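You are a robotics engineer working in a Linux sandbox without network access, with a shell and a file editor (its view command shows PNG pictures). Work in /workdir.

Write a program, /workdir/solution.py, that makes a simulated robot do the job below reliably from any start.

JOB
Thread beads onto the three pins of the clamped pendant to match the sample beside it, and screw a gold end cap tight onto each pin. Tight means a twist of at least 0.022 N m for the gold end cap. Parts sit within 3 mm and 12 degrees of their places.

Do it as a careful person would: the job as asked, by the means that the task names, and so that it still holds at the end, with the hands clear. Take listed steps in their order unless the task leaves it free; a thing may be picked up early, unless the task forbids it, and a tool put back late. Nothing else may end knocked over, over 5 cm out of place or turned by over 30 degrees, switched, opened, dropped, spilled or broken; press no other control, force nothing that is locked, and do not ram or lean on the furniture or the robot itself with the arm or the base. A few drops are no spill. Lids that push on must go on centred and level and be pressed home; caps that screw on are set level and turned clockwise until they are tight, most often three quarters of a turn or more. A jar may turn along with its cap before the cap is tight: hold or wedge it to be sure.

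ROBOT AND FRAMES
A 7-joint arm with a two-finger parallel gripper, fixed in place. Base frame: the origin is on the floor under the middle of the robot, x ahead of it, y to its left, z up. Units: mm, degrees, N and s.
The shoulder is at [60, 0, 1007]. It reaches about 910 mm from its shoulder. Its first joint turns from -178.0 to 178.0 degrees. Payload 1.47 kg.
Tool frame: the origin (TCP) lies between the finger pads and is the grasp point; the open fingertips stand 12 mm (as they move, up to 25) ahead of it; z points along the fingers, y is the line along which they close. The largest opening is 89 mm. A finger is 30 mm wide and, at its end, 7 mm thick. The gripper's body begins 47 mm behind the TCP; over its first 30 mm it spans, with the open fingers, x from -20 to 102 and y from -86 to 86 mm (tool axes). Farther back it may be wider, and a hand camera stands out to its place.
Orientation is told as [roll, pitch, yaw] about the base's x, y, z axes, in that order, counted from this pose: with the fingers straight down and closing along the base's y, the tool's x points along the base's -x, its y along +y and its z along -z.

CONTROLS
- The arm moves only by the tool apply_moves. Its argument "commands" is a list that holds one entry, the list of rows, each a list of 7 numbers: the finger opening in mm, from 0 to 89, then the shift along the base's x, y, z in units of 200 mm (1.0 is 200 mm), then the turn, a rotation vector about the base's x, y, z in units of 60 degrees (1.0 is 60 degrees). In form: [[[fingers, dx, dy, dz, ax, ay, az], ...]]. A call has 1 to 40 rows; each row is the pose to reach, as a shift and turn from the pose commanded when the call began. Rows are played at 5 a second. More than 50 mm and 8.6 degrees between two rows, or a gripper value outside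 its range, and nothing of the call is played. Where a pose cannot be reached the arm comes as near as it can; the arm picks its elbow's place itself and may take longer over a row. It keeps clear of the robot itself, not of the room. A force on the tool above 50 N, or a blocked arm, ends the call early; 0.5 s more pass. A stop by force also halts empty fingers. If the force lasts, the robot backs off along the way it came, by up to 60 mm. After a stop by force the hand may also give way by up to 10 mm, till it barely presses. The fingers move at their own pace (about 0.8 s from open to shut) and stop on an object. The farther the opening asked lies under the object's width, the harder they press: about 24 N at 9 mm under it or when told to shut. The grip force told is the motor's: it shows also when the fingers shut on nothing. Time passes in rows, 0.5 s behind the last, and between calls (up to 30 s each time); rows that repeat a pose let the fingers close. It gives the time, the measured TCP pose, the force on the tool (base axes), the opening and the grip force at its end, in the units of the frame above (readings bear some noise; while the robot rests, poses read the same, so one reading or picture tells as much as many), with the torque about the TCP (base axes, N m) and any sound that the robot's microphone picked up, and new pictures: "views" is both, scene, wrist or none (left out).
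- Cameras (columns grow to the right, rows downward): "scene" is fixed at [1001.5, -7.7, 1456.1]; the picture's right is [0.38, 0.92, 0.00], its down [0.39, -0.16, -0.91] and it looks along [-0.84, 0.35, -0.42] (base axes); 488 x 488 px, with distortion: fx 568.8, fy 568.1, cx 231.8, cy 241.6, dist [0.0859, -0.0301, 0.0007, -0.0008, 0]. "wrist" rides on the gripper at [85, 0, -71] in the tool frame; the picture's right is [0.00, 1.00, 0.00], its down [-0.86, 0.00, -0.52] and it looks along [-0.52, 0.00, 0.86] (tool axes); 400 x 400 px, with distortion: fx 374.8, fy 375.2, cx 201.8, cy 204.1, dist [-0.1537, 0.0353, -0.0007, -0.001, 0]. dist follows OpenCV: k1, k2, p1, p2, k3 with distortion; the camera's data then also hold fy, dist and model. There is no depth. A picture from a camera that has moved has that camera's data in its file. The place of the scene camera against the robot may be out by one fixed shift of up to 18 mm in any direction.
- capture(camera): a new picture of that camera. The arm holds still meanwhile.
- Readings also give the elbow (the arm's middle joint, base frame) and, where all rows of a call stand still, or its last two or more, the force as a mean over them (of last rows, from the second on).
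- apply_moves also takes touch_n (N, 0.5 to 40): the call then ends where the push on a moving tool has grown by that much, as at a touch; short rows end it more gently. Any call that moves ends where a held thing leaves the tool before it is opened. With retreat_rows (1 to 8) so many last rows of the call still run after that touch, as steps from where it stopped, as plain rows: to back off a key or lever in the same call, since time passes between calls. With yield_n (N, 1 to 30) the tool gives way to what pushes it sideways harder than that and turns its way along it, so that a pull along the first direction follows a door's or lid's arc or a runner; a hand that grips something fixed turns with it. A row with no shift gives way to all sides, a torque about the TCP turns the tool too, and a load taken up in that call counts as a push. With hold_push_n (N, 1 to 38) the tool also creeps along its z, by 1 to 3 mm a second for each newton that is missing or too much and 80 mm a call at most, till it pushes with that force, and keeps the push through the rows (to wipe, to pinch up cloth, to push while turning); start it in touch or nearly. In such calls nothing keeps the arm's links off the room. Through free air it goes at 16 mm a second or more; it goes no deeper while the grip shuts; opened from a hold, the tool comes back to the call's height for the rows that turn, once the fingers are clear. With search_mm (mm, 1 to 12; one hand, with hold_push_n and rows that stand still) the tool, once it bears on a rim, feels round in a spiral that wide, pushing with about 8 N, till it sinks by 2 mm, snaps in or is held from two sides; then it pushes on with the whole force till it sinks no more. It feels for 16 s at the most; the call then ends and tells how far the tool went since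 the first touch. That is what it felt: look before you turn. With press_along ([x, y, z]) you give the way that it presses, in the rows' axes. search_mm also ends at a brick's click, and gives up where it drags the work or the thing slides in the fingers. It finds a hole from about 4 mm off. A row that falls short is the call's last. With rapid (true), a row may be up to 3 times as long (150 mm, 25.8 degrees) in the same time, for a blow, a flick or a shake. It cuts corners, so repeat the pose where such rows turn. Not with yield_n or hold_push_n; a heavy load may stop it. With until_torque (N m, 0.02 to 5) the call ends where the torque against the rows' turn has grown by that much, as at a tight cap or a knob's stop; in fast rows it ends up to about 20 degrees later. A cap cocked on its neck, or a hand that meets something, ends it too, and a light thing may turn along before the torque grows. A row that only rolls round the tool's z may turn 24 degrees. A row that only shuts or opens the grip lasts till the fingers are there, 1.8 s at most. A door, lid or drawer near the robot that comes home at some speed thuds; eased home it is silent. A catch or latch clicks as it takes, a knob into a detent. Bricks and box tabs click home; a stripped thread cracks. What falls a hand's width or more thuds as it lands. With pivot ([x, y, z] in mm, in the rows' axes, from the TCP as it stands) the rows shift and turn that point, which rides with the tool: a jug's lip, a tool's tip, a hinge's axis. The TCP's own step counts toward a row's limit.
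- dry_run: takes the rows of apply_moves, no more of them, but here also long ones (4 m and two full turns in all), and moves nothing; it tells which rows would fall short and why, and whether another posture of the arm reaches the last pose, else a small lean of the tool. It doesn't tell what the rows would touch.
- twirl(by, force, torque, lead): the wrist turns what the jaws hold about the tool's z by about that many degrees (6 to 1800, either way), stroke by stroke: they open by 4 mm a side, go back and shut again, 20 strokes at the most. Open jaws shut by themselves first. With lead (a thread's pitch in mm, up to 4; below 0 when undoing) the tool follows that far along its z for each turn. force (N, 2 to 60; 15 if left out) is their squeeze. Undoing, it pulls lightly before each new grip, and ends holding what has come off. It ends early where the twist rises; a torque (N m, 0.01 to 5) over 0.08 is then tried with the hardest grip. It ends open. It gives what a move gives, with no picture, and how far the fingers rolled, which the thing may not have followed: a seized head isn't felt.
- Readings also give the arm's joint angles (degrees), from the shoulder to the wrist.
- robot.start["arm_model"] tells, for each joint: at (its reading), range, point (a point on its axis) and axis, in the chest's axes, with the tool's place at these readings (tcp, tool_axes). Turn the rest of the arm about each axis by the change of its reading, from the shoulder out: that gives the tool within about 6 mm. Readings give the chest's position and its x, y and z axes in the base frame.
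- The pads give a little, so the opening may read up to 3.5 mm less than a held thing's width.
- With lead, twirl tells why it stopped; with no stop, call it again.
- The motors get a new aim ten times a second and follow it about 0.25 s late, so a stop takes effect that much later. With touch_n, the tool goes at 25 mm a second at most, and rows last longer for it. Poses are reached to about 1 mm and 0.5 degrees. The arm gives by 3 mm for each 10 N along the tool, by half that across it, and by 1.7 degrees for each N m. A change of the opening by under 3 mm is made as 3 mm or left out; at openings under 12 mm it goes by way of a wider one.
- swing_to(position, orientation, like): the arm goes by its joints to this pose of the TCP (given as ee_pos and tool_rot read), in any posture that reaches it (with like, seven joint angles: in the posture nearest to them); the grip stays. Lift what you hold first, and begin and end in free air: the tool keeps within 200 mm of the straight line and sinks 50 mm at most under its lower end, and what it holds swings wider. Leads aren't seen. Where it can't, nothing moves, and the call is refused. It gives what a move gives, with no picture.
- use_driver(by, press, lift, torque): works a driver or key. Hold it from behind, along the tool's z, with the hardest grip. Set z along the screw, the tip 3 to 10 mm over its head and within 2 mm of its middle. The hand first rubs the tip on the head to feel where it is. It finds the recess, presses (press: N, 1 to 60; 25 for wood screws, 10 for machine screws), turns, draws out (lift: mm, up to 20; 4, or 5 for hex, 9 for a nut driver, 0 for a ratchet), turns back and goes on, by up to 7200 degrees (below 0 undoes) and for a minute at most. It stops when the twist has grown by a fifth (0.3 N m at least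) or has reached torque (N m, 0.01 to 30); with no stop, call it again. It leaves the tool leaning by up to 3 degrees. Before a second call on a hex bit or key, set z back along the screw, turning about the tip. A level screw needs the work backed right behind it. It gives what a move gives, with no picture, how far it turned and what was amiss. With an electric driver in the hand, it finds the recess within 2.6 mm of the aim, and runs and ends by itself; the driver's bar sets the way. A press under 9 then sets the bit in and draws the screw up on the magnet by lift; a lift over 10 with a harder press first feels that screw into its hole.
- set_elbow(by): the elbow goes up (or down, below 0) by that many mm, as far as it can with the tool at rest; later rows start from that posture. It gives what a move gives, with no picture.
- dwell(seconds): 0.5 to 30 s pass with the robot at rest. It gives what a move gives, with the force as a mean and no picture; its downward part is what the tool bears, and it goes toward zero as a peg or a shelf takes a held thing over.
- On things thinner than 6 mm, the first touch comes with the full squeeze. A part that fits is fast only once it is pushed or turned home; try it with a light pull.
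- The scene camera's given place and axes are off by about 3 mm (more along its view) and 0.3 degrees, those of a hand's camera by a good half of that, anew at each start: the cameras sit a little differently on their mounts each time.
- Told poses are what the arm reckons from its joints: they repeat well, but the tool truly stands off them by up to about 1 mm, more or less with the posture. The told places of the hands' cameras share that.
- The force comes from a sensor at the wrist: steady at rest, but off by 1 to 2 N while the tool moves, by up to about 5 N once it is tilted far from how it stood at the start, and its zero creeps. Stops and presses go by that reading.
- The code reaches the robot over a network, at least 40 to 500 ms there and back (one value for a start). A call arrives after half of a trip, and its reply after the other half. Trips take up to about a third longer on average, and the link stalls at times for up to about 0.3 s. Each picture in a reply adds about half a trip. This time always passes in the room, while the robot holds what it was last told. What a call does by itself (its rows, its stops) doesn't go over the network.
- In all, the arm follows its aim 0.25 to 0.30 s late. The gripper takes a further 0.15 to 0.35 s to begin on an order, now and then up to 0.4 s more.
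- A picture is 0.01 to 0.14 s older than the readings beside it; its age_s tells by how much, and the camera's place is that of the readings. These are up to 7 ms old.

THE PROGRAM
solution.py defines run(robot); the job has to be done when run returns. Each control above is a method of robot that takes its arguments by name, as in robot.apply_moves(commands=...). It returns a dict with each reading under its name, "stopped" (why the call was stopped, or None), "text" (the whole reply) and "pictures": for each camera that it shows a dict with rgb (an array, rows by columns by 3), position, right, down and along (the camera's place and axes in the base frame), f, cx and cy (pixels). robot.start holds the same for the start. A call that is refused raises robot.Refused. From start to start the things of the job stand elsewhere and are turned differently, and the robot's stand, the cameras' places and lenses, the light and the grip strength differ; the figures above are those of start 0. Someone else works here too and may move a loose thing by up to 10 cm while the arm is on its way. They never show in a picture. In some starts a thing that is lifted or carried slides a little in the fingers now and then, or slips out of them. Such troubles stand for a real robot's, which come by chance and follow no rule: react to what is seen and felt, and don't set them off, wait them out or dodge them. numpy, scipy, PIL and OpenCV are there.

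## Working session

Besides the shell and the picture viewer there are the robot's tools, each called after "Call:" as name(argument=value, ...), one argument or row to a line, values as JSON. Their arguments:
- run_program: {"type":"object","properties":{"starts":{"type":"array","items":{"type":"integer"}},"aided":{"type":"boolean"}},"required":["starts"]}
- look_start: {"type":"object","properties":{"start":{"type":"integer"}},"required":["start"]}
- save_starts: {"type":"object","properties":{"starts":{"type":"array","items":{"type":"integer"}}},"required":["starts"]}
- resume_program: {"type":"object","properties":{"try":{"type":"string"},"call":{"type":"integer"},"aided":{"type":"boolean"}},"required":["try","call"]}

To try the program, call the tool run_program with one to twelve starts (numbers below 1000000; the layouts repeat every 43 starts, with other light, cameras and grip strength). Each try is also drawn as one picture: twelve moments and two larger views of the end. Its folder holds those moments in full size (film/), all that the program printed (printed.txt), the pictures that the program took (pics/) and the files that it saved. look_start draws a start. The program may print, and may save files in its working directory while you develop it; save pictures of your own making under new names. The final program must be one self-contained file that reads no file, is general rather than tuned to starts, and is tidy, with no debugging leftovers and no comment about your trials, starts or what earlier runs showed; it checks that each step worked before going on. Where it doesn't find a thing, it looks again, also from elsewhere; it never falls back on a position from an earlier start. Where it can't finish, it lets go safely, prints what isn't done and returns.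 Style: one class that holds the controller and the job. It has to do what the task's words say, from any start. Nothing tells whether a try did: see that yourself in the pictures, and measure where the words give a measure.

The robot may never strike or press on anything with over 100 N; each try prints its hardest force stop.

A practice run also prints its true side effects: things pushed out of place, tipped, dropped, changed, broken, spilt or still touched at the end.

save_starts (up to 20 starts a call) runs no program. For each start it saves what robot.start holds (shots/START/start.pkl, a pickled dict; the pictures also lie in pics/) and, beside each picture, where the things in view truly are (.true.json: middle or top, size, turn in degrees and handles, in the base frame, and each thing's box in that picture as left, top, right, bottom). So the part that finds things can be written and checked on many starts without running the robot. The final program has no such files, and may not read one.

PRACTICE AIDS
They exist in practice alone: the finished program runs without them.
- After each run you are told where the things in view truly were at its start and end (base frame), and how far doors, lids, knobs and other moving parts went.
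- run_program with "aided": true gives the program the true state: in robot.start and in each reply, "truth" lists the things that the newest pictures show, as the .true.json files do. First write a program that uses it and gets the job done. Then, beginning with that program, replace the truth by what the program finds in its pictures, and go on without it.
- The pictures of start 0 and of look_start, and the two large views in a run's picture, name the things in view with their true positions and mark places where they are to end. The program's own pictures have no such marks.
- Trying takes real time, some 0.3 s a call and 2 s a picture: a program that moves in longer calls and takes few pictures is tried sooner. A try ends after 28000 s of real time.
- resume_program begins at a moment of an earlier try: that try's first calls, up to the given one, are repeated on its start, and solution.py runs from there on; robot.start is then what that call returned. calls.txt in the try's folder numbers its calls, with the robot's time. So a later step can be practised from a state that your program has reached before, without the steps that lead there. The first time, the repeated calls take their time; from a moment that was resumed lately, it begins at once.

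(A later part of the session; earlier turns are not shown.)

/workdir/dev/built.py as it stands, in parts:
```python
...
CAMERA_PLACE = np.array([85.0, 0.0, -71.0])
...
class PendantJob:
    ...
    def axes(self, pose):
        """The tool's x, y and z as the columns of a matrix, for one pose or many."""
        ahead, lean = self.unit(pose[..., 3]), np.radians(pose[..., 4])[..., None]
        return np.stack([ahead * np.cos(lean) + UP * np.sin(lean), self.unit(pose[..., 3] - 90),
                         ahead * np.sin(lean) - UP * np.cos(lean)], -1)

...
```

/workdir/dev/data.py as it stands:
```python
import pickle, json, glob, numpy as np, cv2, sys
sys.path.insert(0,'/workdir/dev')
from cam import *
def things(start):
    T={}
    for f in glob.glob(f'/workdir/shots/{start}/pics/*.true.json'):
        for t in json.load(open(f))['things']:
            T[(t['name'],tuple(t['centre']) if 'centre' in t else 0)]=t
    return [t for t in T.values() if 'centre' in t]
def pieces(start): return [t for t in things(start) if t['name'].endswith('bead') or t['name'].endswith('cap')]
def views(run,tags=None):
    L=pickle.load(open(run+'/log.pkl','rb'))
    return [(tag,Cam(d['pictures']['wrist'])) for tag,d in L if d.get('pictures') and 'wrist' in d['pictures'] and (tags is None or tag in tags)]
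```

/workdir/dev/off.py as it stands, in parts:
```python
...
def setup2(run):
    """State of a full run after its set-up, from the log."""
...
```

```bash
cd /workdir; for s in 0 40 5; do echo == $s; grep '^# ' runs/019_start$s/calls.log | grep -v '^# view\|tints\|tips' | cut -c1-170; done
```

```text
== 0
# clamp namespace(match=np.float32(0.6732829), turn=np.float64(128.0), place=array([268.7 , 317.47, 948.  ])) 948.0 [0.08 0.04]
# pins [ 291.88  289.18 1017.5   267.99  313.29 1017.5   244.05  337.2  1017.5 ] [ 0.27  1.24 -0.   -0.03  0.01  0.01] 0.03833272397200105
# felt True [ 267.99  313.29 1081.5 ] 1079.3999999999999
# pins [ 291.89  289.2  1008.9   267.98  313.29 1008.9   244.05  337.17 1008.9 ] [ 0.28  1.24  2.1  -0.03  0.01  0.  ] 0.041611722307734134
# sample namespace(match=np.float32(0.7348319), turn=np.float64(132.0), place=array([426.98,  43.29, 939.4 ]))
# placed [423.37  42.42 939.4 ] 130.205304340532 [33.82 33.88]
# inspect pink [347.84 125.43 948.4 ] cube standing [346.48 124.58 950.93   0.     0.    15.79] 5.0 1.12 | cube lying 0.75
# inspect pink [316.81 235.16 948.4 ] barrel standing [317.4  232.87 951.44   0.     0.     0.  ] 4.5 0.9 | cube standing 0.66
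# grip [321.18 229.09 973.   -45.   -20.  ] [ 2.35 -0.   22.09] False -20 147 0.42
# hover [-0.72  1.19] 0.85
# gripped [ 2.79  0.   22.48] 12.4
# set down [498.28 212.88 946.23] 0.8312020277545571
# inspect pink [498.27 213.63 948.4 ] barrel standing [497.95 213.13 946.46   0.     0.     0.  ] -0.4 0.97 | cube standing 0.65
# grip [497.95 213.13 965.36 -45.     0.  ] [ 0.   0.  18.9] True 0 7 0.09
# hover [0.04 0.35] 0.93
# gripped [ 0.52  0.   18.35] 13.1
# in hand barrel -0.3 1.53 0.09 0.0
# down to -48.5 0.2 13.1
# inspect teal [173.7  256.19 948.4 ] cube standing [173.63 257.18 946.22   0.     0.     6.91] 0.3 1.04 | round standing 0.68
# grip [173.63 257.18 966.12 -83.09   0.  ] [ 0.   0.  19.9] True 0 80 1.0
# hover [ 0.06 -0.47] 1.13
# gripped [-0.43 -0.   19.68] 13.1
# in hand cube -0.2 1.62 0.1 0.0
# down to -33.1 0.5 13.1
# inspect pale [407.32 348.34 948.4 ] round standing [405.8  348.84 945.7    0.     0.     0.  ] -0.5 0.93 | cube standing 0.63
# grip [401.55 344.59 965.35  45.     0.  ] [ 6.    0.   19.65] True 0 21 0.08
# hover [-0.08 -0.32] 0.66
# gripped [ 5.75 -0.   19.3 ] 14.4
# in hand round -1.9 0.74 0.33 0.0
# down to -19.7 0.6 14.4
# inspect pink [325.51 349.46 948.4 ] barrel standing [324.93 349.36 947.01   0.     0.     0.  ] 0.1 1.04 | barrel leaning 0.58
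# grip [331.7  356.13 967.49  45.   -12.  ] [-5.1   0.   22.03] False -12 139 0.33
# hover [ 0.15 -0.25] 1.0
# gripped [-5.46  0.   22.13] 12.8
# set down [498.2  213.14 947.21] 1.297798651873677
# inspect pink [497.5 215.9 948.4] barrel standing [496.62 215.55 947.29   0.     0.     0.  ] 0.4 0.96 | barrel leaning 0.67
# grip [499.62 220.75 966.19  60.     0.  ] [-6.  -0.  18.9] True 0 35 0.28
# hover [ 0.11 -0.07] 0.99
# gripped [-6.3  -0.   19.28] 12.8
# in hand barrel 1.0 0.94 0.04 0.0
# down to -48.8 0.7 12.8
# inspect teal [155.75 345.74 948.4 ] barrel standing [155.   348.03 951.63   0.     0.     0.  ] 4.7 1.07 | round standing 0.7
# inspect teal [ 92.57 333.63 948.4 ] cube standing [ 92.87 334.73 946.19   0.     0.    80.87] 0.3 0.91 | barrel standing 0.61
# grip [ 93.83 340.65 966.09  80.87   0.  ] [-6.  -0.  19.9] True 0 67 0.65
# hover [0.18 0.15] 1.09
# gripped [-6.06  0.   22.21] 12.8
# in hand cube 1.0 1.06 0.1 0.0
# down to -34.3 -0.0 12.8
# inspect pale [159.58 501.27 948.4 ] cube standing [160.58 500.88 950.79   0.     0.    24.28] 4.9 1.03 | cube lying 0.62
# inspect pale [104.91 468.15 948.4 ] ribbed standing [104.73 468.09 948.44   0.     0.     0.  ] 4.5 0.72 | ribbed leaning 0.57
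# inspect pale [ 60.09 486.67 948.4 ] round standing [ 59.15 484.33 945.76   0.     0.     0.  ] -0.4 0.86 | cube standing 0.64
# grip [ 59.15 484.33 965.41 165.     0.  ] [ 0.    0.   19.65] True 0 8 0.09
# hover [0.05 0.11] 0.92
# gripped [ 0.02  0.   18.84] 14.4
# in hand round 5.3 0.22 0.06 0.0
# set down [ 93.49 543.24 945.86] 0.7958750756079098
# inspect pale [ 93.25 544.79 948.4 ] round standing [ 93.07 543.11 945.95   0.     0.     0.  ] -0.2 0.84 | cube standing 0.62
# grip [ 88.83 538.87 965.6  225.     0.  ] [-6.    0.   19.65] True 0 17 0.03
# hover [0.27 0.1 ] 1.08
# gripped [-6.28 -0.   19.65] 14.8
# in hand round 0.2 0.48 0.45 0.0
# down to -21.1 0.0 14.4
# inspect pale [105.42 468.08 948.4 ] ribbed standing [104.7  467.99 948.35   0.     0.     0.  ] 4.4 0.73 | ribbed leaning 0.58
# grip [104.7  467.99 970.25 135.     0.  ] [ 0.   0.  21.9] True 0 40 0.5
# hover [0.02 0.5 ] 0.6
# gripped [-0.47  0.   21.95] 14.0
# in hand ribbed -0.3 1.16 0.19 0.0
# down to -70.9 -0.2 14.0
# inspect purple [353.56 265.74 948.4 ] round standing [355.17 265.5  950.88   0.     0.     0.  ] 4.7 0.83 | barrel standing 0.75
# inspect purple [406.45 138.34 948.4 ] hexagonal leaning [408.99 139.01 948.29 310.14  25.42  27.97] 0.1 0.88 | cube leaning 0.61
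# grip [405.96 142.6  974.16 130.14 -30.  ] [ 8.86  0.   24.75] False -55 333 1.0
# hover [ 0.18 -0.36] 0.8
# gripped [ 8.68  0.   25.48] 15.7
# set down [483.09 138.42 949.39] 8.83113477154734
# inspect purple [478.36 142.99 948.4 ] hexagonal standing [478.98 143.17 945.29   0.     0.    23.34] -0.1 0.89 | round standing 0.63
# grip [473.02 143.87 965.69  -6.66   0.  ] [ 6.   0.  20.4] True 0 27 0.14
# hover [0.8  0.15] 0.85
# gripped [ 5.74  0.   20.31] 15.7
# in hand hexagonal 3.8 1.51 0.52 0.0
# set down [497.97 213.29 945.3 ] 1.7738568799745735
# inspect purple [493.19 217.   948.4 ] hexagonal standing [494.49 217.27 945.48   0.     0.    25.46] 0.1 0.96 | round standing 0.68
# grip [488.51 217.74 965.88 175.46   0.  ] [-6.  -0.  20.4] True 0 25 0.14
# hover [-0.17 -0.57] 1.16
# gripped [-6.13 -0.   20.29] 15.7
# in hand hexagonal -0.0 0.83 0.19 0.0
# down to -61.2 0.3 15.7
# inspect pink [317.72 398.62 948.4 ] round standing [316.7  397.65 945.63   0.     0.     0.  ] -0.5 0.97 | hexagonal leaning 0.69
# grip [312.46 393.41 965.28  45.     0.  ] [ 6.    0.   19.65] True 0 16 0.03
# hover [ 0.34 -0.02] 0.86
# gripped [ 5.48 -0.   19.69] 15.1
# in hand round 2.1 1.1 0.61 0.0
# down to -50.1 -0.8 15.1
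# inspect blue [285.96 180.25 948.4 ] barrel standing [285.97 183.92 951.91   0.     0.     0.  ] 5.0 1.03 | round standing 0.56
# grip [285.97 183.92 970.81 -30.     0.  ] [ 0.   0.  18.9] True 0 45 0.5
# hover [0.24 0.58] 0.82
# gripped [-0.07  0.   18.19] 13.1
# in hand barrel 2.9 1.46 0.46 0.0
# down to -2.0 33.6 13.1
# searched -37.0 [ 1.11 -1.77]
# down to -37.0 -1.4 13.1
# inspect pale [160.16 501.16 948.4 ] cube standing [160.71 500.86 950.65   0.     0.    24.39] 4.7 1.06 | cube lying 0.63
# grip [160.71 500.86 970.55 114.39   0.  ] [ 0.   0.  19.9] True 0 58 0.72
# hover [0.03 0.4 ] 0.77
# gripped [-0.14  0.   20.55] 13.1
# in hand cube -0.5 1.34 0.38 0.0
# down to -20.9 -0.4 13.1
# inspect gold [349.9  196.16 948.4 ] cap standing [350.64 195.57 951.72   0.     0.     0.  ] 5.2 0.72 | cap lying 0.55
# grip [350.64 195.57 971.02  15.     0.  ] [ 0.   0.  19.3] True 0 13 0.16
# hover [ 0.1  -0.12] 0.76
# gripped [-0.41  0.   19.48] 12.1
# in hand cap 2.8 1.37 0.98 0.0
# cap down to -1.0
# searched -4.9 [ 1.42 -0.71]
# caught True 0.0
# Not finished: row 1 steps farther than a row can; nothing moved.
# Pin 1: 3 beads on, cap not tight.
# Pin 2: 5 beads on, cap not tight.
# Pin 3: 3 beads on, cap not tight.
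== 40
# clamp namespace(match=np.float32(0.6314471), turn=np.float64(92.0), place=array([417.75,  81.01, 951.9 ])) 951.9 [0.08 0.08]
# pins [ 411.91   46.52 1021.4   411.98   80.43 1021.4   412.2   114.41 1021.4 ] [-1.99  1.84  0.   -0.04 -0.04  0.21] 0.04875945083652056
# felt True [ 411.98   80.43 1084.15] 1079.5
# pins [ 411.88   46.52 1009.    411.96   80.45 1009.    412.2   114.43 1009.  ] [-2.    1.77  4.65 -0.04 -0.04  0.17] 0.03703424035423808
# sample namespace(match=np.float32(0.77191865), turn=np.float64(76.0), place=array([ 390.96, -243.55,  939.5 ]))
# placed [ 388.49 -245.72  939.5 ] 72.32386381703668 [33.86 34.12]
# inspect pink [ 365.23 -139.66  948.5 ] cube standing [ 361.94 -138.18  951.79    0.      0.     62.83] 5.8 1.07 | cube lying 0.73
# inspect pink [489.18 148.48 948.5 ] barrel standing [489.01 148.97 946.8    0.     0.     0.  ] -0.2 0.93 | round standing 0.67
# grip [494.8  150.52 965.7   15.     0.  ] [-6.   0.  18.9] True 0 45 0.36
# hover [-0.18 -0.4 ] 0.93
# gripped [-6.22  0.   19.2 ] 13.6
# in hand barrel -1.6 1.43 0.2 0.0
# down to -49.0 0.8 13.6
# inspect teal [361.68 -51.13 948.5 ] cube standing [359.53 -52.   951.24   0.     0.    68.83] 5.2 1.18 | cube lying 0.74
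# grip [362.33 -53.08 971.14 -21.17   0.  ] [-3.  -0.  19.9] True 0 27 0.24
# hover [ 0.24 -0.05] 1.08
# gripped [-3.07  0.   19.85] 13.1
# in hand cube -0.7 1.6 0.13 0.0
# down to -34.0 0.6 13.1
# inspect pale [485.87 -95.74 948.5 ] round standing [484.06 -96.42 951.21   0.     0.     0.  ] 5.0 1.01 | cube standing 0.7
# grip [484.06 -96.42 970.86 -15.     0.  ] [ 0.    0.   19.65] True 0 43 0.5
# hover [-0.06  0.14] 0.85
# gripped [-0.25 -0.   18.99] 14.7
# in hand round -0.0 0.76 0.38 0.0
# down to -21.5 -0.1 14.7
# inspect pink [394.35 198.3  948.5 ] barrel standing [392.16 198.55 952.15   0.     0.     0.  ] 5.1 0.91 | cube standing 0.69
# grip [392.16 201.55 971.05  90.     0.  ] [-3.   0.  18.9] True 0 28 0.2
# hover [-0.01  0.74] 0.85
# gripped [-2.55 -0.   18.94] 12.9
# in hand barrel 0.5 1.52 0.09 0.0
# down to -49.0 0.2 12.9
# inspect teal [339.87 196.78 948.5 ] barrel standing [342.   198.68 952.67   0.     0.     0.  ] 5.7 1.04 | cube standing 0.64
# inspect teal [338.64 247.05 948.5 ] cube standing [341.71 248.9  951.98   0.     0.    66.59] 6.0 1.08 | round standing 0.7
# grip [343.09 248.3  971.88 156.59   0.  ] [ 1.5 -0.  19.9] True 0 39 0.42
# hover [-0.4  -0.02] 1.22
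# gripped [ 1.44 -0.   19.23] 13.1
# in hand cube 1.7 1.61 0.25 -0.2
# down to -33.4 0.7 12.9
# inspect pale [481.91 236.56 948.5 ] cube lying [478.59 236.26 946.12 158.3   90.     0.  ] 0.3 0.51 | hexagonal lying 0.37
# inspect pale [476.67 380.43 948.5 ] round standing [473.22 378.06 945.75   0.     0.     0.  ] -0.5 0.76 | cube standing 0.53
# grip [467.22 378.06 965.4    0.     0.  ] [ 6.    0.   19.65] True 0 16 0.01
# hover [-0.48 -0.32] 0.79
# gripped [ 5.62  0.   19.45] 14.5
# in hand round 0.8 0.73 0.09 0.0
# down to -22.0 -1.1 14.5
# inspect pale [376.12 397.3  948.5 ] ribbed standing [372.29 395.5  944.93   0.     0.     0.  ] 0.9 0.62 | ribbed leaning 0.49
# grip [372.29 395.5  966.83  90.     0.  ] [ 0.   0.  21.9] True 0 0 0.0
# hover [-0.07 -0.33] 0.54
# gripped [-0.24 -0.   22.27] 14.0
# in hand ribbed 0.7 1.41 0.27 0.0
# down to -69.3 1.2 14.0
# inspect purple [478.08 -59.38 948.5 ] round standing [480.01 -60.64 951.87   0.     0.     0.  ] 5.6 0.91 | cube standing 0.74
# inspect purple [ 420.54 -191.29  948.5 ] hexagonal standing [ 418.23 -192.23  946.36    0.      0.     37.84] 0.9 0.86 | cube standing 0.71
# grip [ 421.94 -183.11  969.42   67.84  -20.  ] [-1.36  0.   25.04] False -20 539 1.0
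# hover [0.32 0.39] 1.05
# gripped [-1.45 -0.   25.24] 15.6
# set down [ 492.05 -214.35  946.48] 2.1411950882044266
# inspect purple [ 490.86 -213.99  948.5 ] hexagonal standing [ 491.5  -214.12  945.59    0.      0.     34.92] 0.1 1.06 | round standing 0.72
# grip [ 491.5  -214.12  965.99    4.92    0.  ] [ 0.   0.  20.4] True 0 42 0.46
# hover [-0.34 -0.25] 0.87
# gripped [-0.06 -0.   20.41] 15.6
# in hand hexagonal 0.5 0.69 0.25 0.0
# down to -61.1 0.2 15.6
# inspect pink [442.02 199.64 948.5 ] round standing [442.39 199.87 951.55   0.     0.     0.  ] 5.3 1.13 | hexagonal standing 0.75
# grip [442.39 199.87 971.2   75.     0.  ] [ 0.    0.   19.65] True 0 39 0.48
# hover [ 0.01 -0.01] 0.96
# gripped [-0.06 -0.   20.05] 14.7
# in hand round 0.5 0.39 0.08 0.0
# down to -49.3 -0.2 14.7
# inspect blue [310.19   8.39 948.5 ] barrel standing [311.21   8.77 947.11   0.     0.     0.  ] 0.1 1.03 | barrel leaning 0.71
# grip [311.21   8.77 966.01 105.     0.  ] [ 0.   0.  18.9] True 0 32 0.4
# hover [ 0.13 -0.13] 1.02
# gripped [-0.22  0.   18.69] 13.6
# in hand barrel -9.0 0.53 0.5 0.0
# set down [506.91 295.75 947.21] 1.9738572378272465
# inspect blue [506.43 296.56 948.5 ] barrel standing [507.35 296.06 946.94   0.     0.     0.  ] -0.1 0.93 | cube standing 0.61
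# grip [501.56 297.61 965.84 165.     0.  ] [-6.  -0.  18.9] True 0 19 0.06
# hover [0.02 0.51] 1.07
# gripped [-5.81  0.   18.53] 13.1
# in hand barrel 1.1 0.65 0.31 0.0
# down to -35.9 -0.5 13.1
# inspect pale [482.2  236.69 948.5 ] cube lying [478.6  236.28 946.22 158.59  90.     0.  ] 0.4 0.5 | hexagonal lying 0.36
# grip [489.16 232.13 968.91 -21.41 -20.  ] [-2.9   0.   25.21] False 70 181 0.5
# hover [-0.25 -0.51] 0.85
# gripped [-3.29  0.   24.95] 13.1
# set down [507.54 295.51 948.57] 0.441158530829739
# inspect pale [505.16 298.11 948.5 ] cube standing [502.76 299.61 946.19   0.     0.    64.24] 0.2 0.76 | cube leaning 0.52
# grip [497.35 302.22 966.09 -25.76   0.  ] [ 6.   0.  19.9] True 0 16 0.04
# hover [-0.22  0.04] 0.75
# gripped [ 6.24  0.   19.59] 13.1
# in hand cube 1.7 1.02 0.39 0.0
# down to -22.7 -2.5 13.1
# inspect gold [ 405.9  -106.64  948.5 ] cap lying [ 406.48 -105.94  950.32  363.49   90.      0.  ] 4.8 0.83 | cap leaning 0.53
# grip [ 418.43 -105.21  971.37    3.49   -7.  ] [-9.32  0.   22.35] False 83 234 0.17
# hover [ 0.24 -0.51] 0.7
# gripped [-9.35 -0.   22.35] 12.4
# set down [ 506.7  -214.32  949.07] 3.925315676863761
# inspect gold [ 508.24 -208.34  948.5 ] cap standing [ 509.55 -207.48  946.97    0.      0.      0.  ] 0.4 0.83 | cap lying 0.54
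# grip [ 509.55 -207.48  966.27  -90.      0.  ] [ 0.   0.  19.3] True 0 12 0.14
# hover [-0.15 -0.06] 0.79
# gripped [ 0.15  0.   19.13] 12.4
# in hand cap 2.6 1.3 0.31 0.0
# cap down to -5.5
# caught True 0.0
# Not finished: row 1 steps farther than a row can; nothing moved.
# Pin 1: 3 beads on, cap not tight.
# Pin 2: 5 beads on, cap not tight.
# Pin 3: 3 beads on, cap not tight.
== 5
# clamp namespace(match=np.float32(0.7260802), turn=np.float64(136.0), place=array([231.45, 419.48, 945.3 ])) 945.3 [ 0.01 -0.03]
# pins [ 256.4   394.88 1014.8   232.45  418.78 1014.8   208.4   442.83 1014.8 ] [ 0.22 -0.11  0.    0.    0.01  0.08] 0.009700548047064217
# felt True [ 232.45  418.78 1081.05] 1079.8
# pins [ 256.39  394.91 1009.3   232.43  418.8  1009.3   208.45  442.85 1009.3 ] [ 0.19 -0.11  1.25  0.    0.01  0.07] 0.025822784462455672
# sample namespace(match=np.float32(0.7174085), turn=np.float64(120.0), place=array([430.43, 142.8 , 939.8 ]))
# placed [428.7  139.59 939.8 ] 122.31581373963014 [33.96 33.84]
# inspect pink [343.01 243.39 948.8 ] cube standing [343.49 245.33 951.54   0.     0.    18.74] 5.2 1.04 | cube lying 0.71
# inspect pink [254.41 369.26 948.8 ] barrel standing [255.3  369.2  947.48   0.     0.     0.  ] 0.2 0.86 | barrel leaning 0.72
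# grip [256.68 364.03 969.04 -75.   -20.  ] [ 2.35  0.   22.09] False -20 521 1.0
# hover [0.14 0.89] 0.87
# gripped [ 2.08  0.   21.53] 13.6
# set down [462.68 243.79 947.46] 0.5411979029388476
# inspect pink [462.64 244.9  948.8 ] barrel standing [461.71 244.42 946.9    0.     0.     0.  ] -0.4 0.95 | barrel leaning 0.67
# grip [465.95 248.66 965.8   45.     0.  ] [-6.   0.  18.9] True 0 39 0.34
# hover [-0.11 -0.35] 0.82
# gripped [-5.95  0.   18.77] 12.8
# in hand barrel -1.1 1.24 0.2 0.0
# down to -48.9 0.4 12.8
# inspect teal [207.3  340.95 948.8 ] cube standing [208.16 340.49 946.53   0.     0.    77.56] 0.2 0.98 | cube leaning 0.79
# grip [205.76 329.57 969.37  77.56  40.  ] [-6.11  0.   24.68] False 40 163 0.43
# hover [0.32 0.94] 0.87
# gripped [-6.67 -0.   25.04] 13.3
# set down [522.46 229.25 946.63] 1.9667045875130498
# inspect teal [519.5 228.8 948.8] cube standing [520.58 229.08 945.94   0.     0.    28.03] -0.4 0.89 | cube leaning 0.73
# grip [515.28 226.26 965.84  28.03   0.  ] [ 6.  -0.  19.9] True 0 15 0.03
# hover [-0.24 -0.22] 0.94
# gripped [ 5.8  -0.   19.77] 13.3
# in hand cube -0.1 1.38 0.17 0.0
# down to -33.8 0.3 13.3
# inspect pale [396.08 403.77 948.8 ] round standing [395.66 403.48 946.04   0.     0.     0.  ] -0.5 0.98 | cube standing 0.67
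# grip [395.66 403.48 965.69  45.     0.  ] [ 0.    0.   19.65] True 0 30 0.34
# hover [ 0.18 -0.54] 0.81
# gripped [-0.43  0.   19.66] 15.1
# in hand round 1.0 0.49 -0.04 0.0
# down to -1.1 19.8 15.1
# searched -21.3 [ 1.08 -0.07]
# down to -21.2 -0.3 15.1
# inspect pink [141.8  501.57 948.8 ] barrel standing [140.63 500.46 952.54   0.     0.     0.  ] 5.2 0.97 | cube standing 0.73
# grip [140.63 500.46 971.44 135.     0.  ] [ 0.   0.  18.9] True 0 34 0.35
# hover [0.12 0.87] 0.84
# gripped [-0.01  0.   18.46] 13.3
# Not finished: it found no way there; nothing moved.
# Pin 1: 3 beads on, cap not tight.
# Pin 2: 0 beads on, cap not tight.
# Pin 3: 0 beads on, cap not tight.
```

```bash
cd /workdir; grep -v '^#' runs/019_start5/calls.log | sed -E 's/^([0-9]+) (\w+).* p=(\[[^]]*\]) r=(\[[^]]*\]).* j=(\[[^]]*\]) e=([0-9]+).*/\1 \2 \3 \4 \5 \6/' | awk 'NR>20 && NR%2==0'; grep -o 'stopped in row 2: the force.*' runs/019_start0/calls.txt | tail -1; tail -3 runs/019_start0/calls.txt | cut -c1-600; ls runs/019_start0
```

```text
22 apply [455.7, 199.4, 1108.5] [0.0, -25.0, -114.0] [46, 13, -14, 78, -11, 110, -36] 1282
24 apply [431.0, 149.2, 1133.2] [0.1, -25.1, 133.6] [37, -5, -27, 95, 19, 102, 59] 1303
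26 apply [452.3, 139.0, 1133.6] [-0.3, -24.9, 133.9] [37, 0, -30, 91, 20, 104, 56] 1300
28 apply [397.4, 217.0, 1038.3] [0.1, 0.2, -75.1] [52, -16, -17, 121, -5, 74, -68] 1302
30 apply [271.9, 327.6, 1115.2] [0.0, 0.2, -165.0] [45, -17, 10, 110, 3, 87, 40] 1302
32 apply [256.9, 364.6, 992.3] [0.0, -20.1, 104.9] [41, -21, 12, 138, 26, 53, 115] 1298
34 apply [257.1, 364.0, 968.4] [0.0, -20.2, 104.9] [41, -20, 13, 141, 27, 49, 113] 1300
36 apply [467.3, 246.4, 987.7] [0.0, -20.0, -148.6] [36, 18, -6, 89, 1, 93, -1] 1270
38 apply [467.3, 246.6, 968.3] [0.0, -19.9, -148.7] [36, 18, -6, 92, 1, 90, -1] 1269
40 apply [464.9, 183.0, 1036.6] [0.3, -0.1, -134.7] [32, -7, -7, 113, -1, 74, -20] 1304
42 apply [465.6, 248.5, 988.0] [-0.3, 0.1, -134.7] [34, 0, -3, 113, 0, 66, -14] 1300
44 apply [465.7, 248.7, 965.7] [0.2, 0.3, -134.7] [34, 1, -3, 116, 0, 63, -14] 1299
46 apply [261.1, 390.1, 1089.9] [0.0, 0.0, 135.1] [40, -8, 21, 105, 3, 83, 105] 1304
48 apply [261.8, 390.5, 1035.5] [-0.2, -0.1, 135.1] [39, -8, 22, 114, 3, 74, 105] 1304
50 apply [155.7, 329.4, 1059.4] [0.1, 0.1, 135.0] [44, -29, 23, 127, 11, 81, 108] 1286
52 apply [221.6, 330.6, 1132.2] [0.1, 28.7, -136.2] [61, -42, 7, 135, -7, 60, 25] 1259
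54 apply [206.1, 329.6, 969.7] [0.0, 40.0, -102.4] [76, -48, -17, 172, -5, 17, -13] 1239
56 apply [424.1, 265.7, 1038.3] [-0.2, 40.0, 158.5] [1, -24, 45, 132, -26, 51, 81] 1290
58 apply [517.6, 239.1, 970.1] [0.1, 40.0, 116.3] [0, 25, 53, 99, -54, 91, 130] 1259
60 apply [517.6, 238.3, 994.6] [0.1, 40.0, 116.4] [0, 23, 54, 97, -53, 93, 127] 1264
62 apply [542.9, 271.3, 1010.1] [0.2, 0.1, -164.9] [-4, 19, 40, 90, -12, 75, 22] 1271
64 apply [515.5, 226.2, 965.6] [-0.1, 0.1, -151.9] [-12, 10, 40, 108, -7, 65, 3] 1289
66 apply [218.1, 365.2, 1102.0] [0.1, 0.2, 130.9] [-5, -31, 53, 109, 24, 91, 93] 1274
68 apply [252.8, 399.5, 1051.0] [-0.1, 0.1, 131.0] [-13, -22, 66, 110, 20, 80, 97] 1287
70 apply [252.8, 399.3, 1090.9] [-0.1, 0.1, 130.9] [-14, -21, 65, 103, 18, 86, 98] 1289
72 apply [333.9, 401.6, 1185.1] [-0.1, -0.3, 135.0] [-2, 16, 73, 72, -16, 102, 112] 1284
74 apply [442.1, 408.5, 1011.8] [-0.1, -0.2, 134.6] [21, 18, 31, 89, -9, 75, 98] 1271
76 apply [395.6, 404.2, 965.5] [0.0, -0.1, -135.2] [13, 14, 41, 104, -10, 66, 13] 1282
78 apply [222.6, 360.6, 1102.3] [0.0, 0.0, 135.1] [12, -23, 43, 110, 16, 87, 96] 1292
80 apply [255.7, 395.9, 1084.2] [0.0, 0.0, 135.2] [9, -12, 49, 105, 9, 82, 101] 1301
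82 apply [257.5, 395.5, 1064.1] [0.0, 0.0, 135.2] [9, -12, 49, 109, 9, 79, 101] 1301
84 apply [257.4, 395.1, 1090.9] [0.0, 0.0, 135.1] [9, -11, 49, 104, 9, 83, 101] 1301
86 apply [173.3, 519.4, 1018.6] [-0.2, 19.9, 135.0] [44, 33, 59, 78, -39, 100, 146] 1239
88 apply [140.4, 500.1, 993.4] [0.3, 0.1, -45.0] [12, 54, 100, 101, -53, 91, -18] 1187
90 apply [140.5, 500.3, 971.0] [0.3, 0.1, -45.0] [12, 55, 98, 104, -54, 88, -17] 1182
221 598.1 s apply_moves
222 600.1 s apply_moves
223 602.7 s apply_moves
calls.log
calls.txt
film
film.png
pics
printed.txt
solution.py
views.pkl
```

```bash
cd /workdir/dev; cat > t25.py <<'E'
from off import *
for run in sys.argv[1:]:
    j=setup2(run); print(run, j.mount)
    for r in j.rs[:14]:
        p=r['picture']; tool=j.axes(r['pose']); l=(np.array(p['position'])-r['pose'][:3])@tool
        A=np.array([p[k] for k in ('right','down','along')])@tool
        print(r['pose'], l, (np.array(p['position'])-r['pose'][:3]-tool@CAMERA_PLACE), np.degrees(A[0]), np.degrees(A[2]))
E
python t25.py 019_start0 019_start2; grep '^#T\|^# in hand\|^# gripped\|^# grip ' ../runs/019_start0/calls.log | cut -c1-120 | head -70
```

```text
019_start0 [ 0.28  1.24  2.1  -0.03  0.01  0.  ]
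[ 400.1   278.1  1252.7    55.15   31.3 ] [ 85.76  -1.79 -71.44] [-1.22  1.37  0.77] [-0.   57.3   0.19] [-29.66  -0.17  49.02]
[ 302.3   347.1  1252.4    55.15   31.3 ] [ 85.52  -2.2  -71.59] [-1.72  1.37  0.77] [-0.   57.29  0.15] [-29.66  -0.13  49.02]
[ 202.9   416.2  1253.2    55.25   31.3 ] [ 85.55  -1.83 -71.46] [-1.37  1.23  0.67] [-0.05 57.29  0.07] [-29.65  -0.08  49.02]
[ 222.6  270.4 1132.9  -51.9    0. ] [ 83.06   0.7  -71.2 ] [-1.75  1.09  0.2 ] [ 0.02 57.3   0.05] [-29.66  -0.03  49.02]
[ 325.3  350.2 1132.2  -51.9   -0. ] [ 82.91   0.58 -71.6 ] [-1.75  1.29  0.6 ] [ 0.06 57.29  0.02] [-29.65   0.01  49.03]
[ 275.5  323.  1132.2   38.1    0.1] [ 84.29  -1.99 -71.85] [-1.79  1.13  0.85] [ 0.04 57.3  -0.11] [-29.63   0.11  49.04]
[ 314.5  364.7 1132.4  128.     0.1] [ 87.24  -0.72 -71.55] [-1.95  1.32  0.55] [ 0.08 57.29 -0.09] [-29.64   0.11  49.03]
[ 212.2  284.3 1132.6  128.     0.1] [ 87.22  -0.86 -71.45] [-2.05  1.22  0.45] [ 0.06 57.29 -0.11] [-29.63   0.13  49.04]
[ 474.7    53.7  1234.5    45.15   31.  ] [ 85.2   -1.88 -71.77] [-1.49  1.17  0.76] [ 0.02 57.3   0.1 ] [-29.65  -0.09  49.03]
[ 381.6   147.6  1234.9    45.15   31.  ] [ 85.44  -2.03 -71.62] [-1.39  1.47  0.76] [ 0.03 57.3   0.1 ] [-29.69  -0.07  49.01]
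[ 288.4   240.9  1234.1    45.05   31.  ] [ 85.33  -1.59 -71.58] [-1.14  1.12  0.66] [-0.04 57.3   0.08] [-29.64  -0.09  49.03]
[ 195.6  334.8 1235.2   45.    31. ] [ 85.15  -1.91 -71.56] [-1.46  1.24  0.56] [ 0.04 57.3   0.05] [-29.64  -0.02  49.03]
[ 102.7   427.5  1235.3    44.85   30.9 ] [ 85.03  -2.08 -71.59] [-1.66  1.28  0.53] [ 0.11 57.3   0.03] [-29.6    0.02  49.06]
[   9.3  521.2 1234.9   44.8   31. ] [ 85.18  -2.03 -71.9 ] [-1.65  1.23  0.86] [ 0.07 57.3   0.04] [-29.65   0.    49.03]
019_start2 [-1.69  0.28  0.75 -0.01 -0.04  0.18]
[ 390.4   292.1  1252.2    57.35   31.2 ] [ 86.35   1.87 -70.57] [2.32 0.15 0.34] [-0.04 57.29  0.18] [-29.56  -0.18  49.08]
[ 289.5   357.1  1252.3    57.35   31.2 ] [ 86.7    1.76 -70.83] [2.32 0.35 0.74] [-0.04 57.29  0.16] [-29.58  -0.16  49.07]
[ 189.1   421.9  1252.     57.35   31.2 ] [ 86.61   1.96 -70.89] [2.42 0.15 0.74] [-0.03 57.3   0.16] [-29.6   -0.15  49.06]
[ 202.3  298.4 1132.4  -39.8   -0.2] [ 86.38  -1.63 -71.6 ] [2.11 0.37 0.6 ] [ 0.07 57.29  0.13] [-29.69  -0.07  49.01]
[ 285.8  399.2 1132.5  -40.    -0.1] [ 86.44  -1.23 -71.45] [1.89 0.02 0.45] [ 0.09 57.3   0.05] [-29.69   0.01  49.  ]
[ 242.7  360.6 1132.    49.9    0.2] [ 86.77   1.53 -71.7 ] [2.31 0.37 0.7 ] [ 0.08 57.3   0.2 ] [-29.6   -0.12  49.06]
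[ 272.5  409.8 1132.4  139.9    0.1] [ 83.54   1.4  -71.45] [2.02 0.13 0.45] [ 0.11 57.29  0.1 ] [-29.54  -0.03  49.1 ]
[ 188.6  309.6 1132.1  140.     0. ] [ 83.29   1.25 -71.6 ] [ 2.11 -0.14  0.6 ] [ 0.11 57.29 -0.14] [-29.52   0.17  49.11]
[ 444.4   88.8 1235.    45.    31. ] [ 87.01   1.27 -70.68] [2.24 0.44 0.76] [ 0.04 57.3   0.1 ] [-29.59  -0.07  49.07]
[ 350.6  182.5 1235.6   45.1   31. ] [ 86.78   1.13 -70.7 ] [1.98 0.39 0.66] [ 0.01 57.3   0.05] [-29.59  -0.03  49.06]
[ 257.2   276.4  1235.4    45.05   31.  ] [ 86.55   1.16 -70.73] [1.86 0.22 0.56] [ 0.04 57.3   0.06] [-29.61  -0.03  49.05]
[ 163.8   369.3  1235.4    45.05   31.  ] [ 86.84   1.02 -70.67] [1.96 0.52 0.66] [ 0.07 57.3   0.08] [-29.62  -0.04  49.05]
[  70.4   462.2  1235.1    45.05   31.  ] [ 86.97   1.38 -70.47] [2.36 0.42 0.56] [ 0.05 57.3   0.06] [-29.58  -0.02  49.07]
[ -21.9  555.7 1235.1   45.    31. ] [ 87.07   1.13 -70.77] [2.14 0.54 0.86] [ 0.03 57.3   0.11] [-29.6   -0.07  49.06]
#T pink barrel bead [327.0, 349.0, 947.0] local [  2.   -0.6 185.2] yaw -70.0 tilt 0
#T white round bead [408.0, 348.0, 947.0] local [-10.5   9.4 328.6] yaw -165.0 tilt 0
#T purple round bead [357.0, 265.0, 952.0] local [-13.7  -5.9  81.4] yaw -29.0 tilt 0
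# grip [321.18 229.09 973.   -45.   -20.  ] [ 2.35 -0.   22.09] False -20 147 0.42
#T pink barrel bead [320.0, 232.0, 952.0] local [12.4 -1.1 41. ] yaw -29.0 tilt 0
# gripped [ 2.79  0.   22.48] 12.4
# grip [497.95 213.13 965.36 -45.     0.  ] [ 0.   0.  18.9] True 0 7 0.09
#T pink barrel bead [500.0, 212.0, 947.0] local [ 2.5 -0.7 40.9] yaw -12.0 tilt 0
# gripped [ 0.52  0.   18.35] 13.1
#T pink barrel bead [259.0, 254.0, 1083.0] local [ 2.   0.  17.6] yaw -13.0 tilt 0
# in hand barrel -0.3 1.53 0.09 0.0
# grip [173.63 257.18 966.12 -83.09   0.  ] [ 0.   0.  19.9] True 0 80 1.0
#T teal cube bead [176.0, 256.0, 946.0] local [ 1.5 -2.2 42.4] yaw 142.0 tilt 0
# gripped [-0.43 -0.   19.68] 13.1
#T teal cube bead [260.0, 255.0, 1081.0] local [ 1.2 -1.  19.8] yaw 179.0 tilt 0
# in hand cube -0.2 1.62 0.1 0.0
# grip [401.55 344.59 965.35  45.     0.  ] [ 6.    0.   19.65] True 0 21 0.08
#T white round bead [408.0, 348.0, 947.0] local [ 7.5  2.3 40.4] yaw -165.0 tilt 0
# gripped [ 5.75 -0.   19.3 ] 14.4
#T white round bead [258.0, 256.0, 1083.0] local [ 5.8 -0.6 18.2] yaw 115.0 tilt 0
# in hand round -1.9 0.74 0.33 0.0
#T pink round bead [319.0, 397.0, 947.0] local [-3.7 -1.1 54.6] yaw -4.0 tilt 0
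# grip [331.7  356.13 967.49  45.   -12.  ] [-5.1   0.   22.03] False -12 139 0.33
#T pink barrel bead [327.0, 349.0, 947.0] local [ 1.1  2.1 43. ] yaw -70.0 tilt 0
# gripped [-5.46  0.   22.13] 12.8
# grip [499.62 220.75 966.19  60.     0.  ] [-6.  -0.  18.9] True 0 35 0.28
#T pink barrel bead [499.0, 214.0, 947.0] local [-6.3  2.6 40.8] yaw -57.0 tilt 0
# gripped [-6.3  -0.   19.28] 12.8
#T pink barrel bead [210.0, 303.0, 1083.0] local [-6.6 -0.1 19. ] yaw 22.0 tilt 1
# in hand barrel 1.0 0.94 0.04 0.0
# grip [ 93.83 340.65 966.09  80.87   0.  ] [-6.  -0.  19.9] True 0 67 0.65
#T teal cube bead [95.0, 334.0, 946.0] local [-6.1  2.4 42.2] yaw 38.0 tilt 0
# gripped [-6.06  0.   22.21] 12.8
#T teal cube bead [211.0, 303.0, 1082.0] local [-6.6  0.5 21.8] yaw 88.0 tilt 1
# in hand cube 1.0 1.06 0.1 0.0
# grip [ 59.15 484.33 965.41 165.     0.  ] [ 0.    0.   19.65] True 0 8 0.09
#T white round bead [61.0, 484.0, 947.0] local [-2.1  0.2 40.5] yaw 3.0 tilt 0
# gripped [ 0.02  0.   18.84] 14.4
#T white round bead [212.0, 302.0, 1083.0] local [-2.4  0.3 17.9] yaw -25.0 tilt 0
# in hand round 5.3 0.22 0.06 0.0
# grip [ 88.83 538.87 965.6  225.     0.  ] [-6.    0.   19.65] True 0 17 0.03
#T white round bead [95.0, 543.0, 947.0] local [-7.3 -1.8 40.4] yaw -13.0 tilt 0
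# gripped [-6.28 -0.   19.65] 14.8
#T white round bead [210.0, 303.0, 1083.0] local [-6.5  0.1 19. ] yaw -105.0 tilt 1
# in hand round 0.2 0.48 0.45 0.0
# grip [104.7  467.99 970.25 135.     0.  ] [ 0.   0.  21.9] True 0 40 0.5
#T silver ribbed bead [107.0, 467.0, 949.0] local [-3.1  0.3 42.6] yaw -78.0 tilt 0
# gripped [-0.47  0.   21.95] 14.0
#T silver ribbed bead [235.0, 278.0, 1102.0] local [-2.5  0.1 21.1] yaw -76.0 tilt 1
# in hand ribbed -0.3 1.16 0.19 0.0
# grip [405.96 142.6  974.16 130.14 -30.  ] [ 8.86  0.   24.75] False -55 333 1.0
# gripped [ 8.68  0.   25.48] 15.7
# grip [473.02 143.87 965.69  -6.66   0.  ] [ 6.   0.  20.4] True 0 27 0.14
#T purple hexagonal bead [482.0, 143.0, 946.0] local [ 9.7 -0.3 41.8] yaw 142.0 tilt 0
# gripped [ 5.74  0.   20.31] 15.7
#T purple hexagonal bead [232.0, 281.0, 1103.0] local [ 8.2  0.9 19.8] yaw -61.0 tilt 0
# in hand hexagonal 3.8 1.51 0.52 0.0
# grip [488.51 217.74 965.88 175.46   0.  ] [-6.  -0.  20.4] True 0 25 0.14
#T purple hexagonal bead [497.0, 216.0, 946.0] local [-9.3 -1.4 42. ] yaw -94.0 tilt 0
# gripped [-6.13 -0.   20.29] 15.7
#T purple hexagonal bead [236.0, 279.0, 1104.0] local [-8.1  0.7 19.3] yaw -120.0 tilt 0
# in hand hexagonal -0.0 0.83 0.19 0.0
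# grip [312.46 393.41 965.28  45.     0.  ] [ 6.    0.   19.65] True 0 16 0.03
#T pink round bead [319.0, 397.0, 947.0] local [ 6.9  2.2 40.4] yaw -4.0 tilt 0
# gripped [ 5.48 -0.   19.69] 15.1
#T pink round bead [234.0, 281.0, 1104.0] local [ 6.6  0.8 19. ] yaw 85.0 tilt 1
# in hand round 2.1 1.1 0.61 0.0
#T gold end cap [353.0, 195.0, 952.0] local [-1.5 10.8 85.5] yaw -49.0 tilt 0
# grip [285.97 183.92 970.81 -30.     0.  ] [ 0.   0.  18.9] True 0 45 0.5
#T blue barrel bead [288.0, 183.0, 952.0] local [ 2.  -0.2 40.9] yaw -40.0 tilt 0
```

```bash
cd /workdir; grep -n -B8 -A6 'travel short' runs/019_start2/calls.log | cut -c1-420; cat runs/019_start2/printed.txt | head; ls runs/019_start2/pics | tail -8; grep -rho 'stopped in row [0-9]*: the force on the tool changed.\{0,200\}' runs/00* | head -2
```

```text
376-171 apply 2  t=465.3 p=[234.6, 349.5, 1112.3] r=[-0.2, 0.1, -32.6] F=[0.5, 0.6, 0.1] T=[-0.05, 0.07, 0.0] w=22.7/0.0 j=[44, -17, 16, 110, 4, 87, -88] e=1302  
377-172 apply 9  t=467.7 p=[215.7, 448.3, 1079.6] r=[-0.3, -20.2, -45.1] F=[-0.4, 0.9, 0.3] T=[-0.09, -0.04, 0.0] w=87.8/0.1 j=[52, 10, 31, 88, -21, 97, -52] e=1288  mean force: [-0.34, 1.13, -0.16] 
378-# view 74 ['close_views', 'inspect']
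379-173 apply 6  t=469.6 p=[117.5, 432.9, 1031.3] r=[0.1, -20.0, -45.0] F=[0.0, 0.9, 0.2] T=[-0.1, 0.01, -0.03] w=87.8/0.1 j=[56, 4, 36, 102, -16, 90, -41] e=1297  mean force: [-0.52, 0.97, -0.17] 
380-# view 75 ['close_views', 'inspect']
381-# inspect pink [208.56 392.79 948.9 ] round lying [208.9  391.71 947.18 138.02  90.     0.  ] -1.0 0.76 | cube lying 0.61
382-# grip [199.35 400.31 967.94 138.02 -20.  ] [-4.97 -0.   23.9 ] False 70 599 0.88
383-174 apply 12  t=474.2 p=[198.4, 399.9, 1039.3] r=[-0.9, -20.1, -42.1] F=[-0.5, 0.9, 0.3] T=[-0.09, -0.05, -0.01] w=25.6/0.0 j=[49, -3, 31, 107, -15, 86, -56] e=1302 stopped in row 11: the force on the tool passed its limit at 50 N (the readings are from a  stops so far: 1, the hardest at 50 N 
384:# travel short [ 198.4   399.9  1039.3   137.59  -20.1 ] [199.35 400.31 989.94 138.02 -20.  ] stopped in row 11: the force on the tool passed its limit at 50 N (the readings are from after the stop); the commanded pose is now the measured one
385-# view 76 ['pick_up', 'bring']
386-# hover [ 0.17 -0.25] 0.87
387-175 apply 22 {'touch_n': 4} t=476.1 p=[197.2, 399.6, 1022.7] r=[-0.1, -20.0, -42.5] F=[-2.3, -0.9, -0.2] T=[-0.1, 0.04, -0.08] w=25.9/1.2 j=[48, -3, 31, 111, -15, 83, -55] e=1302 stopped in row 6: the force on the tool changed by as much as was asked; the commanded pos  stops so far: 1, the hardest at 50 N 
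388-176 apply 1  t=476.9 p=[198.4, 400.9, 1047.8] r=[0.1, -19.9, -42.5] F=[-0.2, 0.8, -0.2] T=[-0.1, -0.03, -0.02] w=25.6/0.0 j=[48, -3, 31, 107, -15, 87, -56] e=1302   stops so far: 1, the hardest at 50 N
389-177 apply 5  t=478.5 p=[216.1, 447.9, 1080.1] r=[0.1, -20.4, -44.9] F=[-0.2, 0.5, 0.5] T=[-0.04, 0.0, -0.02] w=87.8/0.1 j=[50, 9, 33, 88, -21, 96, -52] e=1289  mean force: [-0.14, 0.78, 0.78]  stops so far: 1, the hardest at 50 N
390-# view 77 ['close_views', 'inspect']
['# Not finished: the pink round piece cannot be gripped.', '# Pin 1: 3 beads on, cap not tight.', '# Pin 2: 2 beads on, cap not tight.', '# Pin 3: 3 beads on, cap not tight.'] 483.7
214_wrist.json
214_wrist.png
215_wrist.json
215_wrist.png
219_wrist.json
219_wrist.png
220_wrist.json
220_wrist.png
stopped in row 10: the force on the tool changed by as much as was asked; the commanded pose now lies on the row's line, as far along as the tool got"] stopped in row 10: the force on the tool changed by as much as was asked; the commanded pose now
stopped in row 10: the force on the tool changed by as much as was asked; the commanded pose now lies on the row's line, as far along as the tool got"] stopped in row 10: the force on the tool changed by as much as was asked; the commanded pose nowgrep: runs/006_start0/log.pkl: binary file matches
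```

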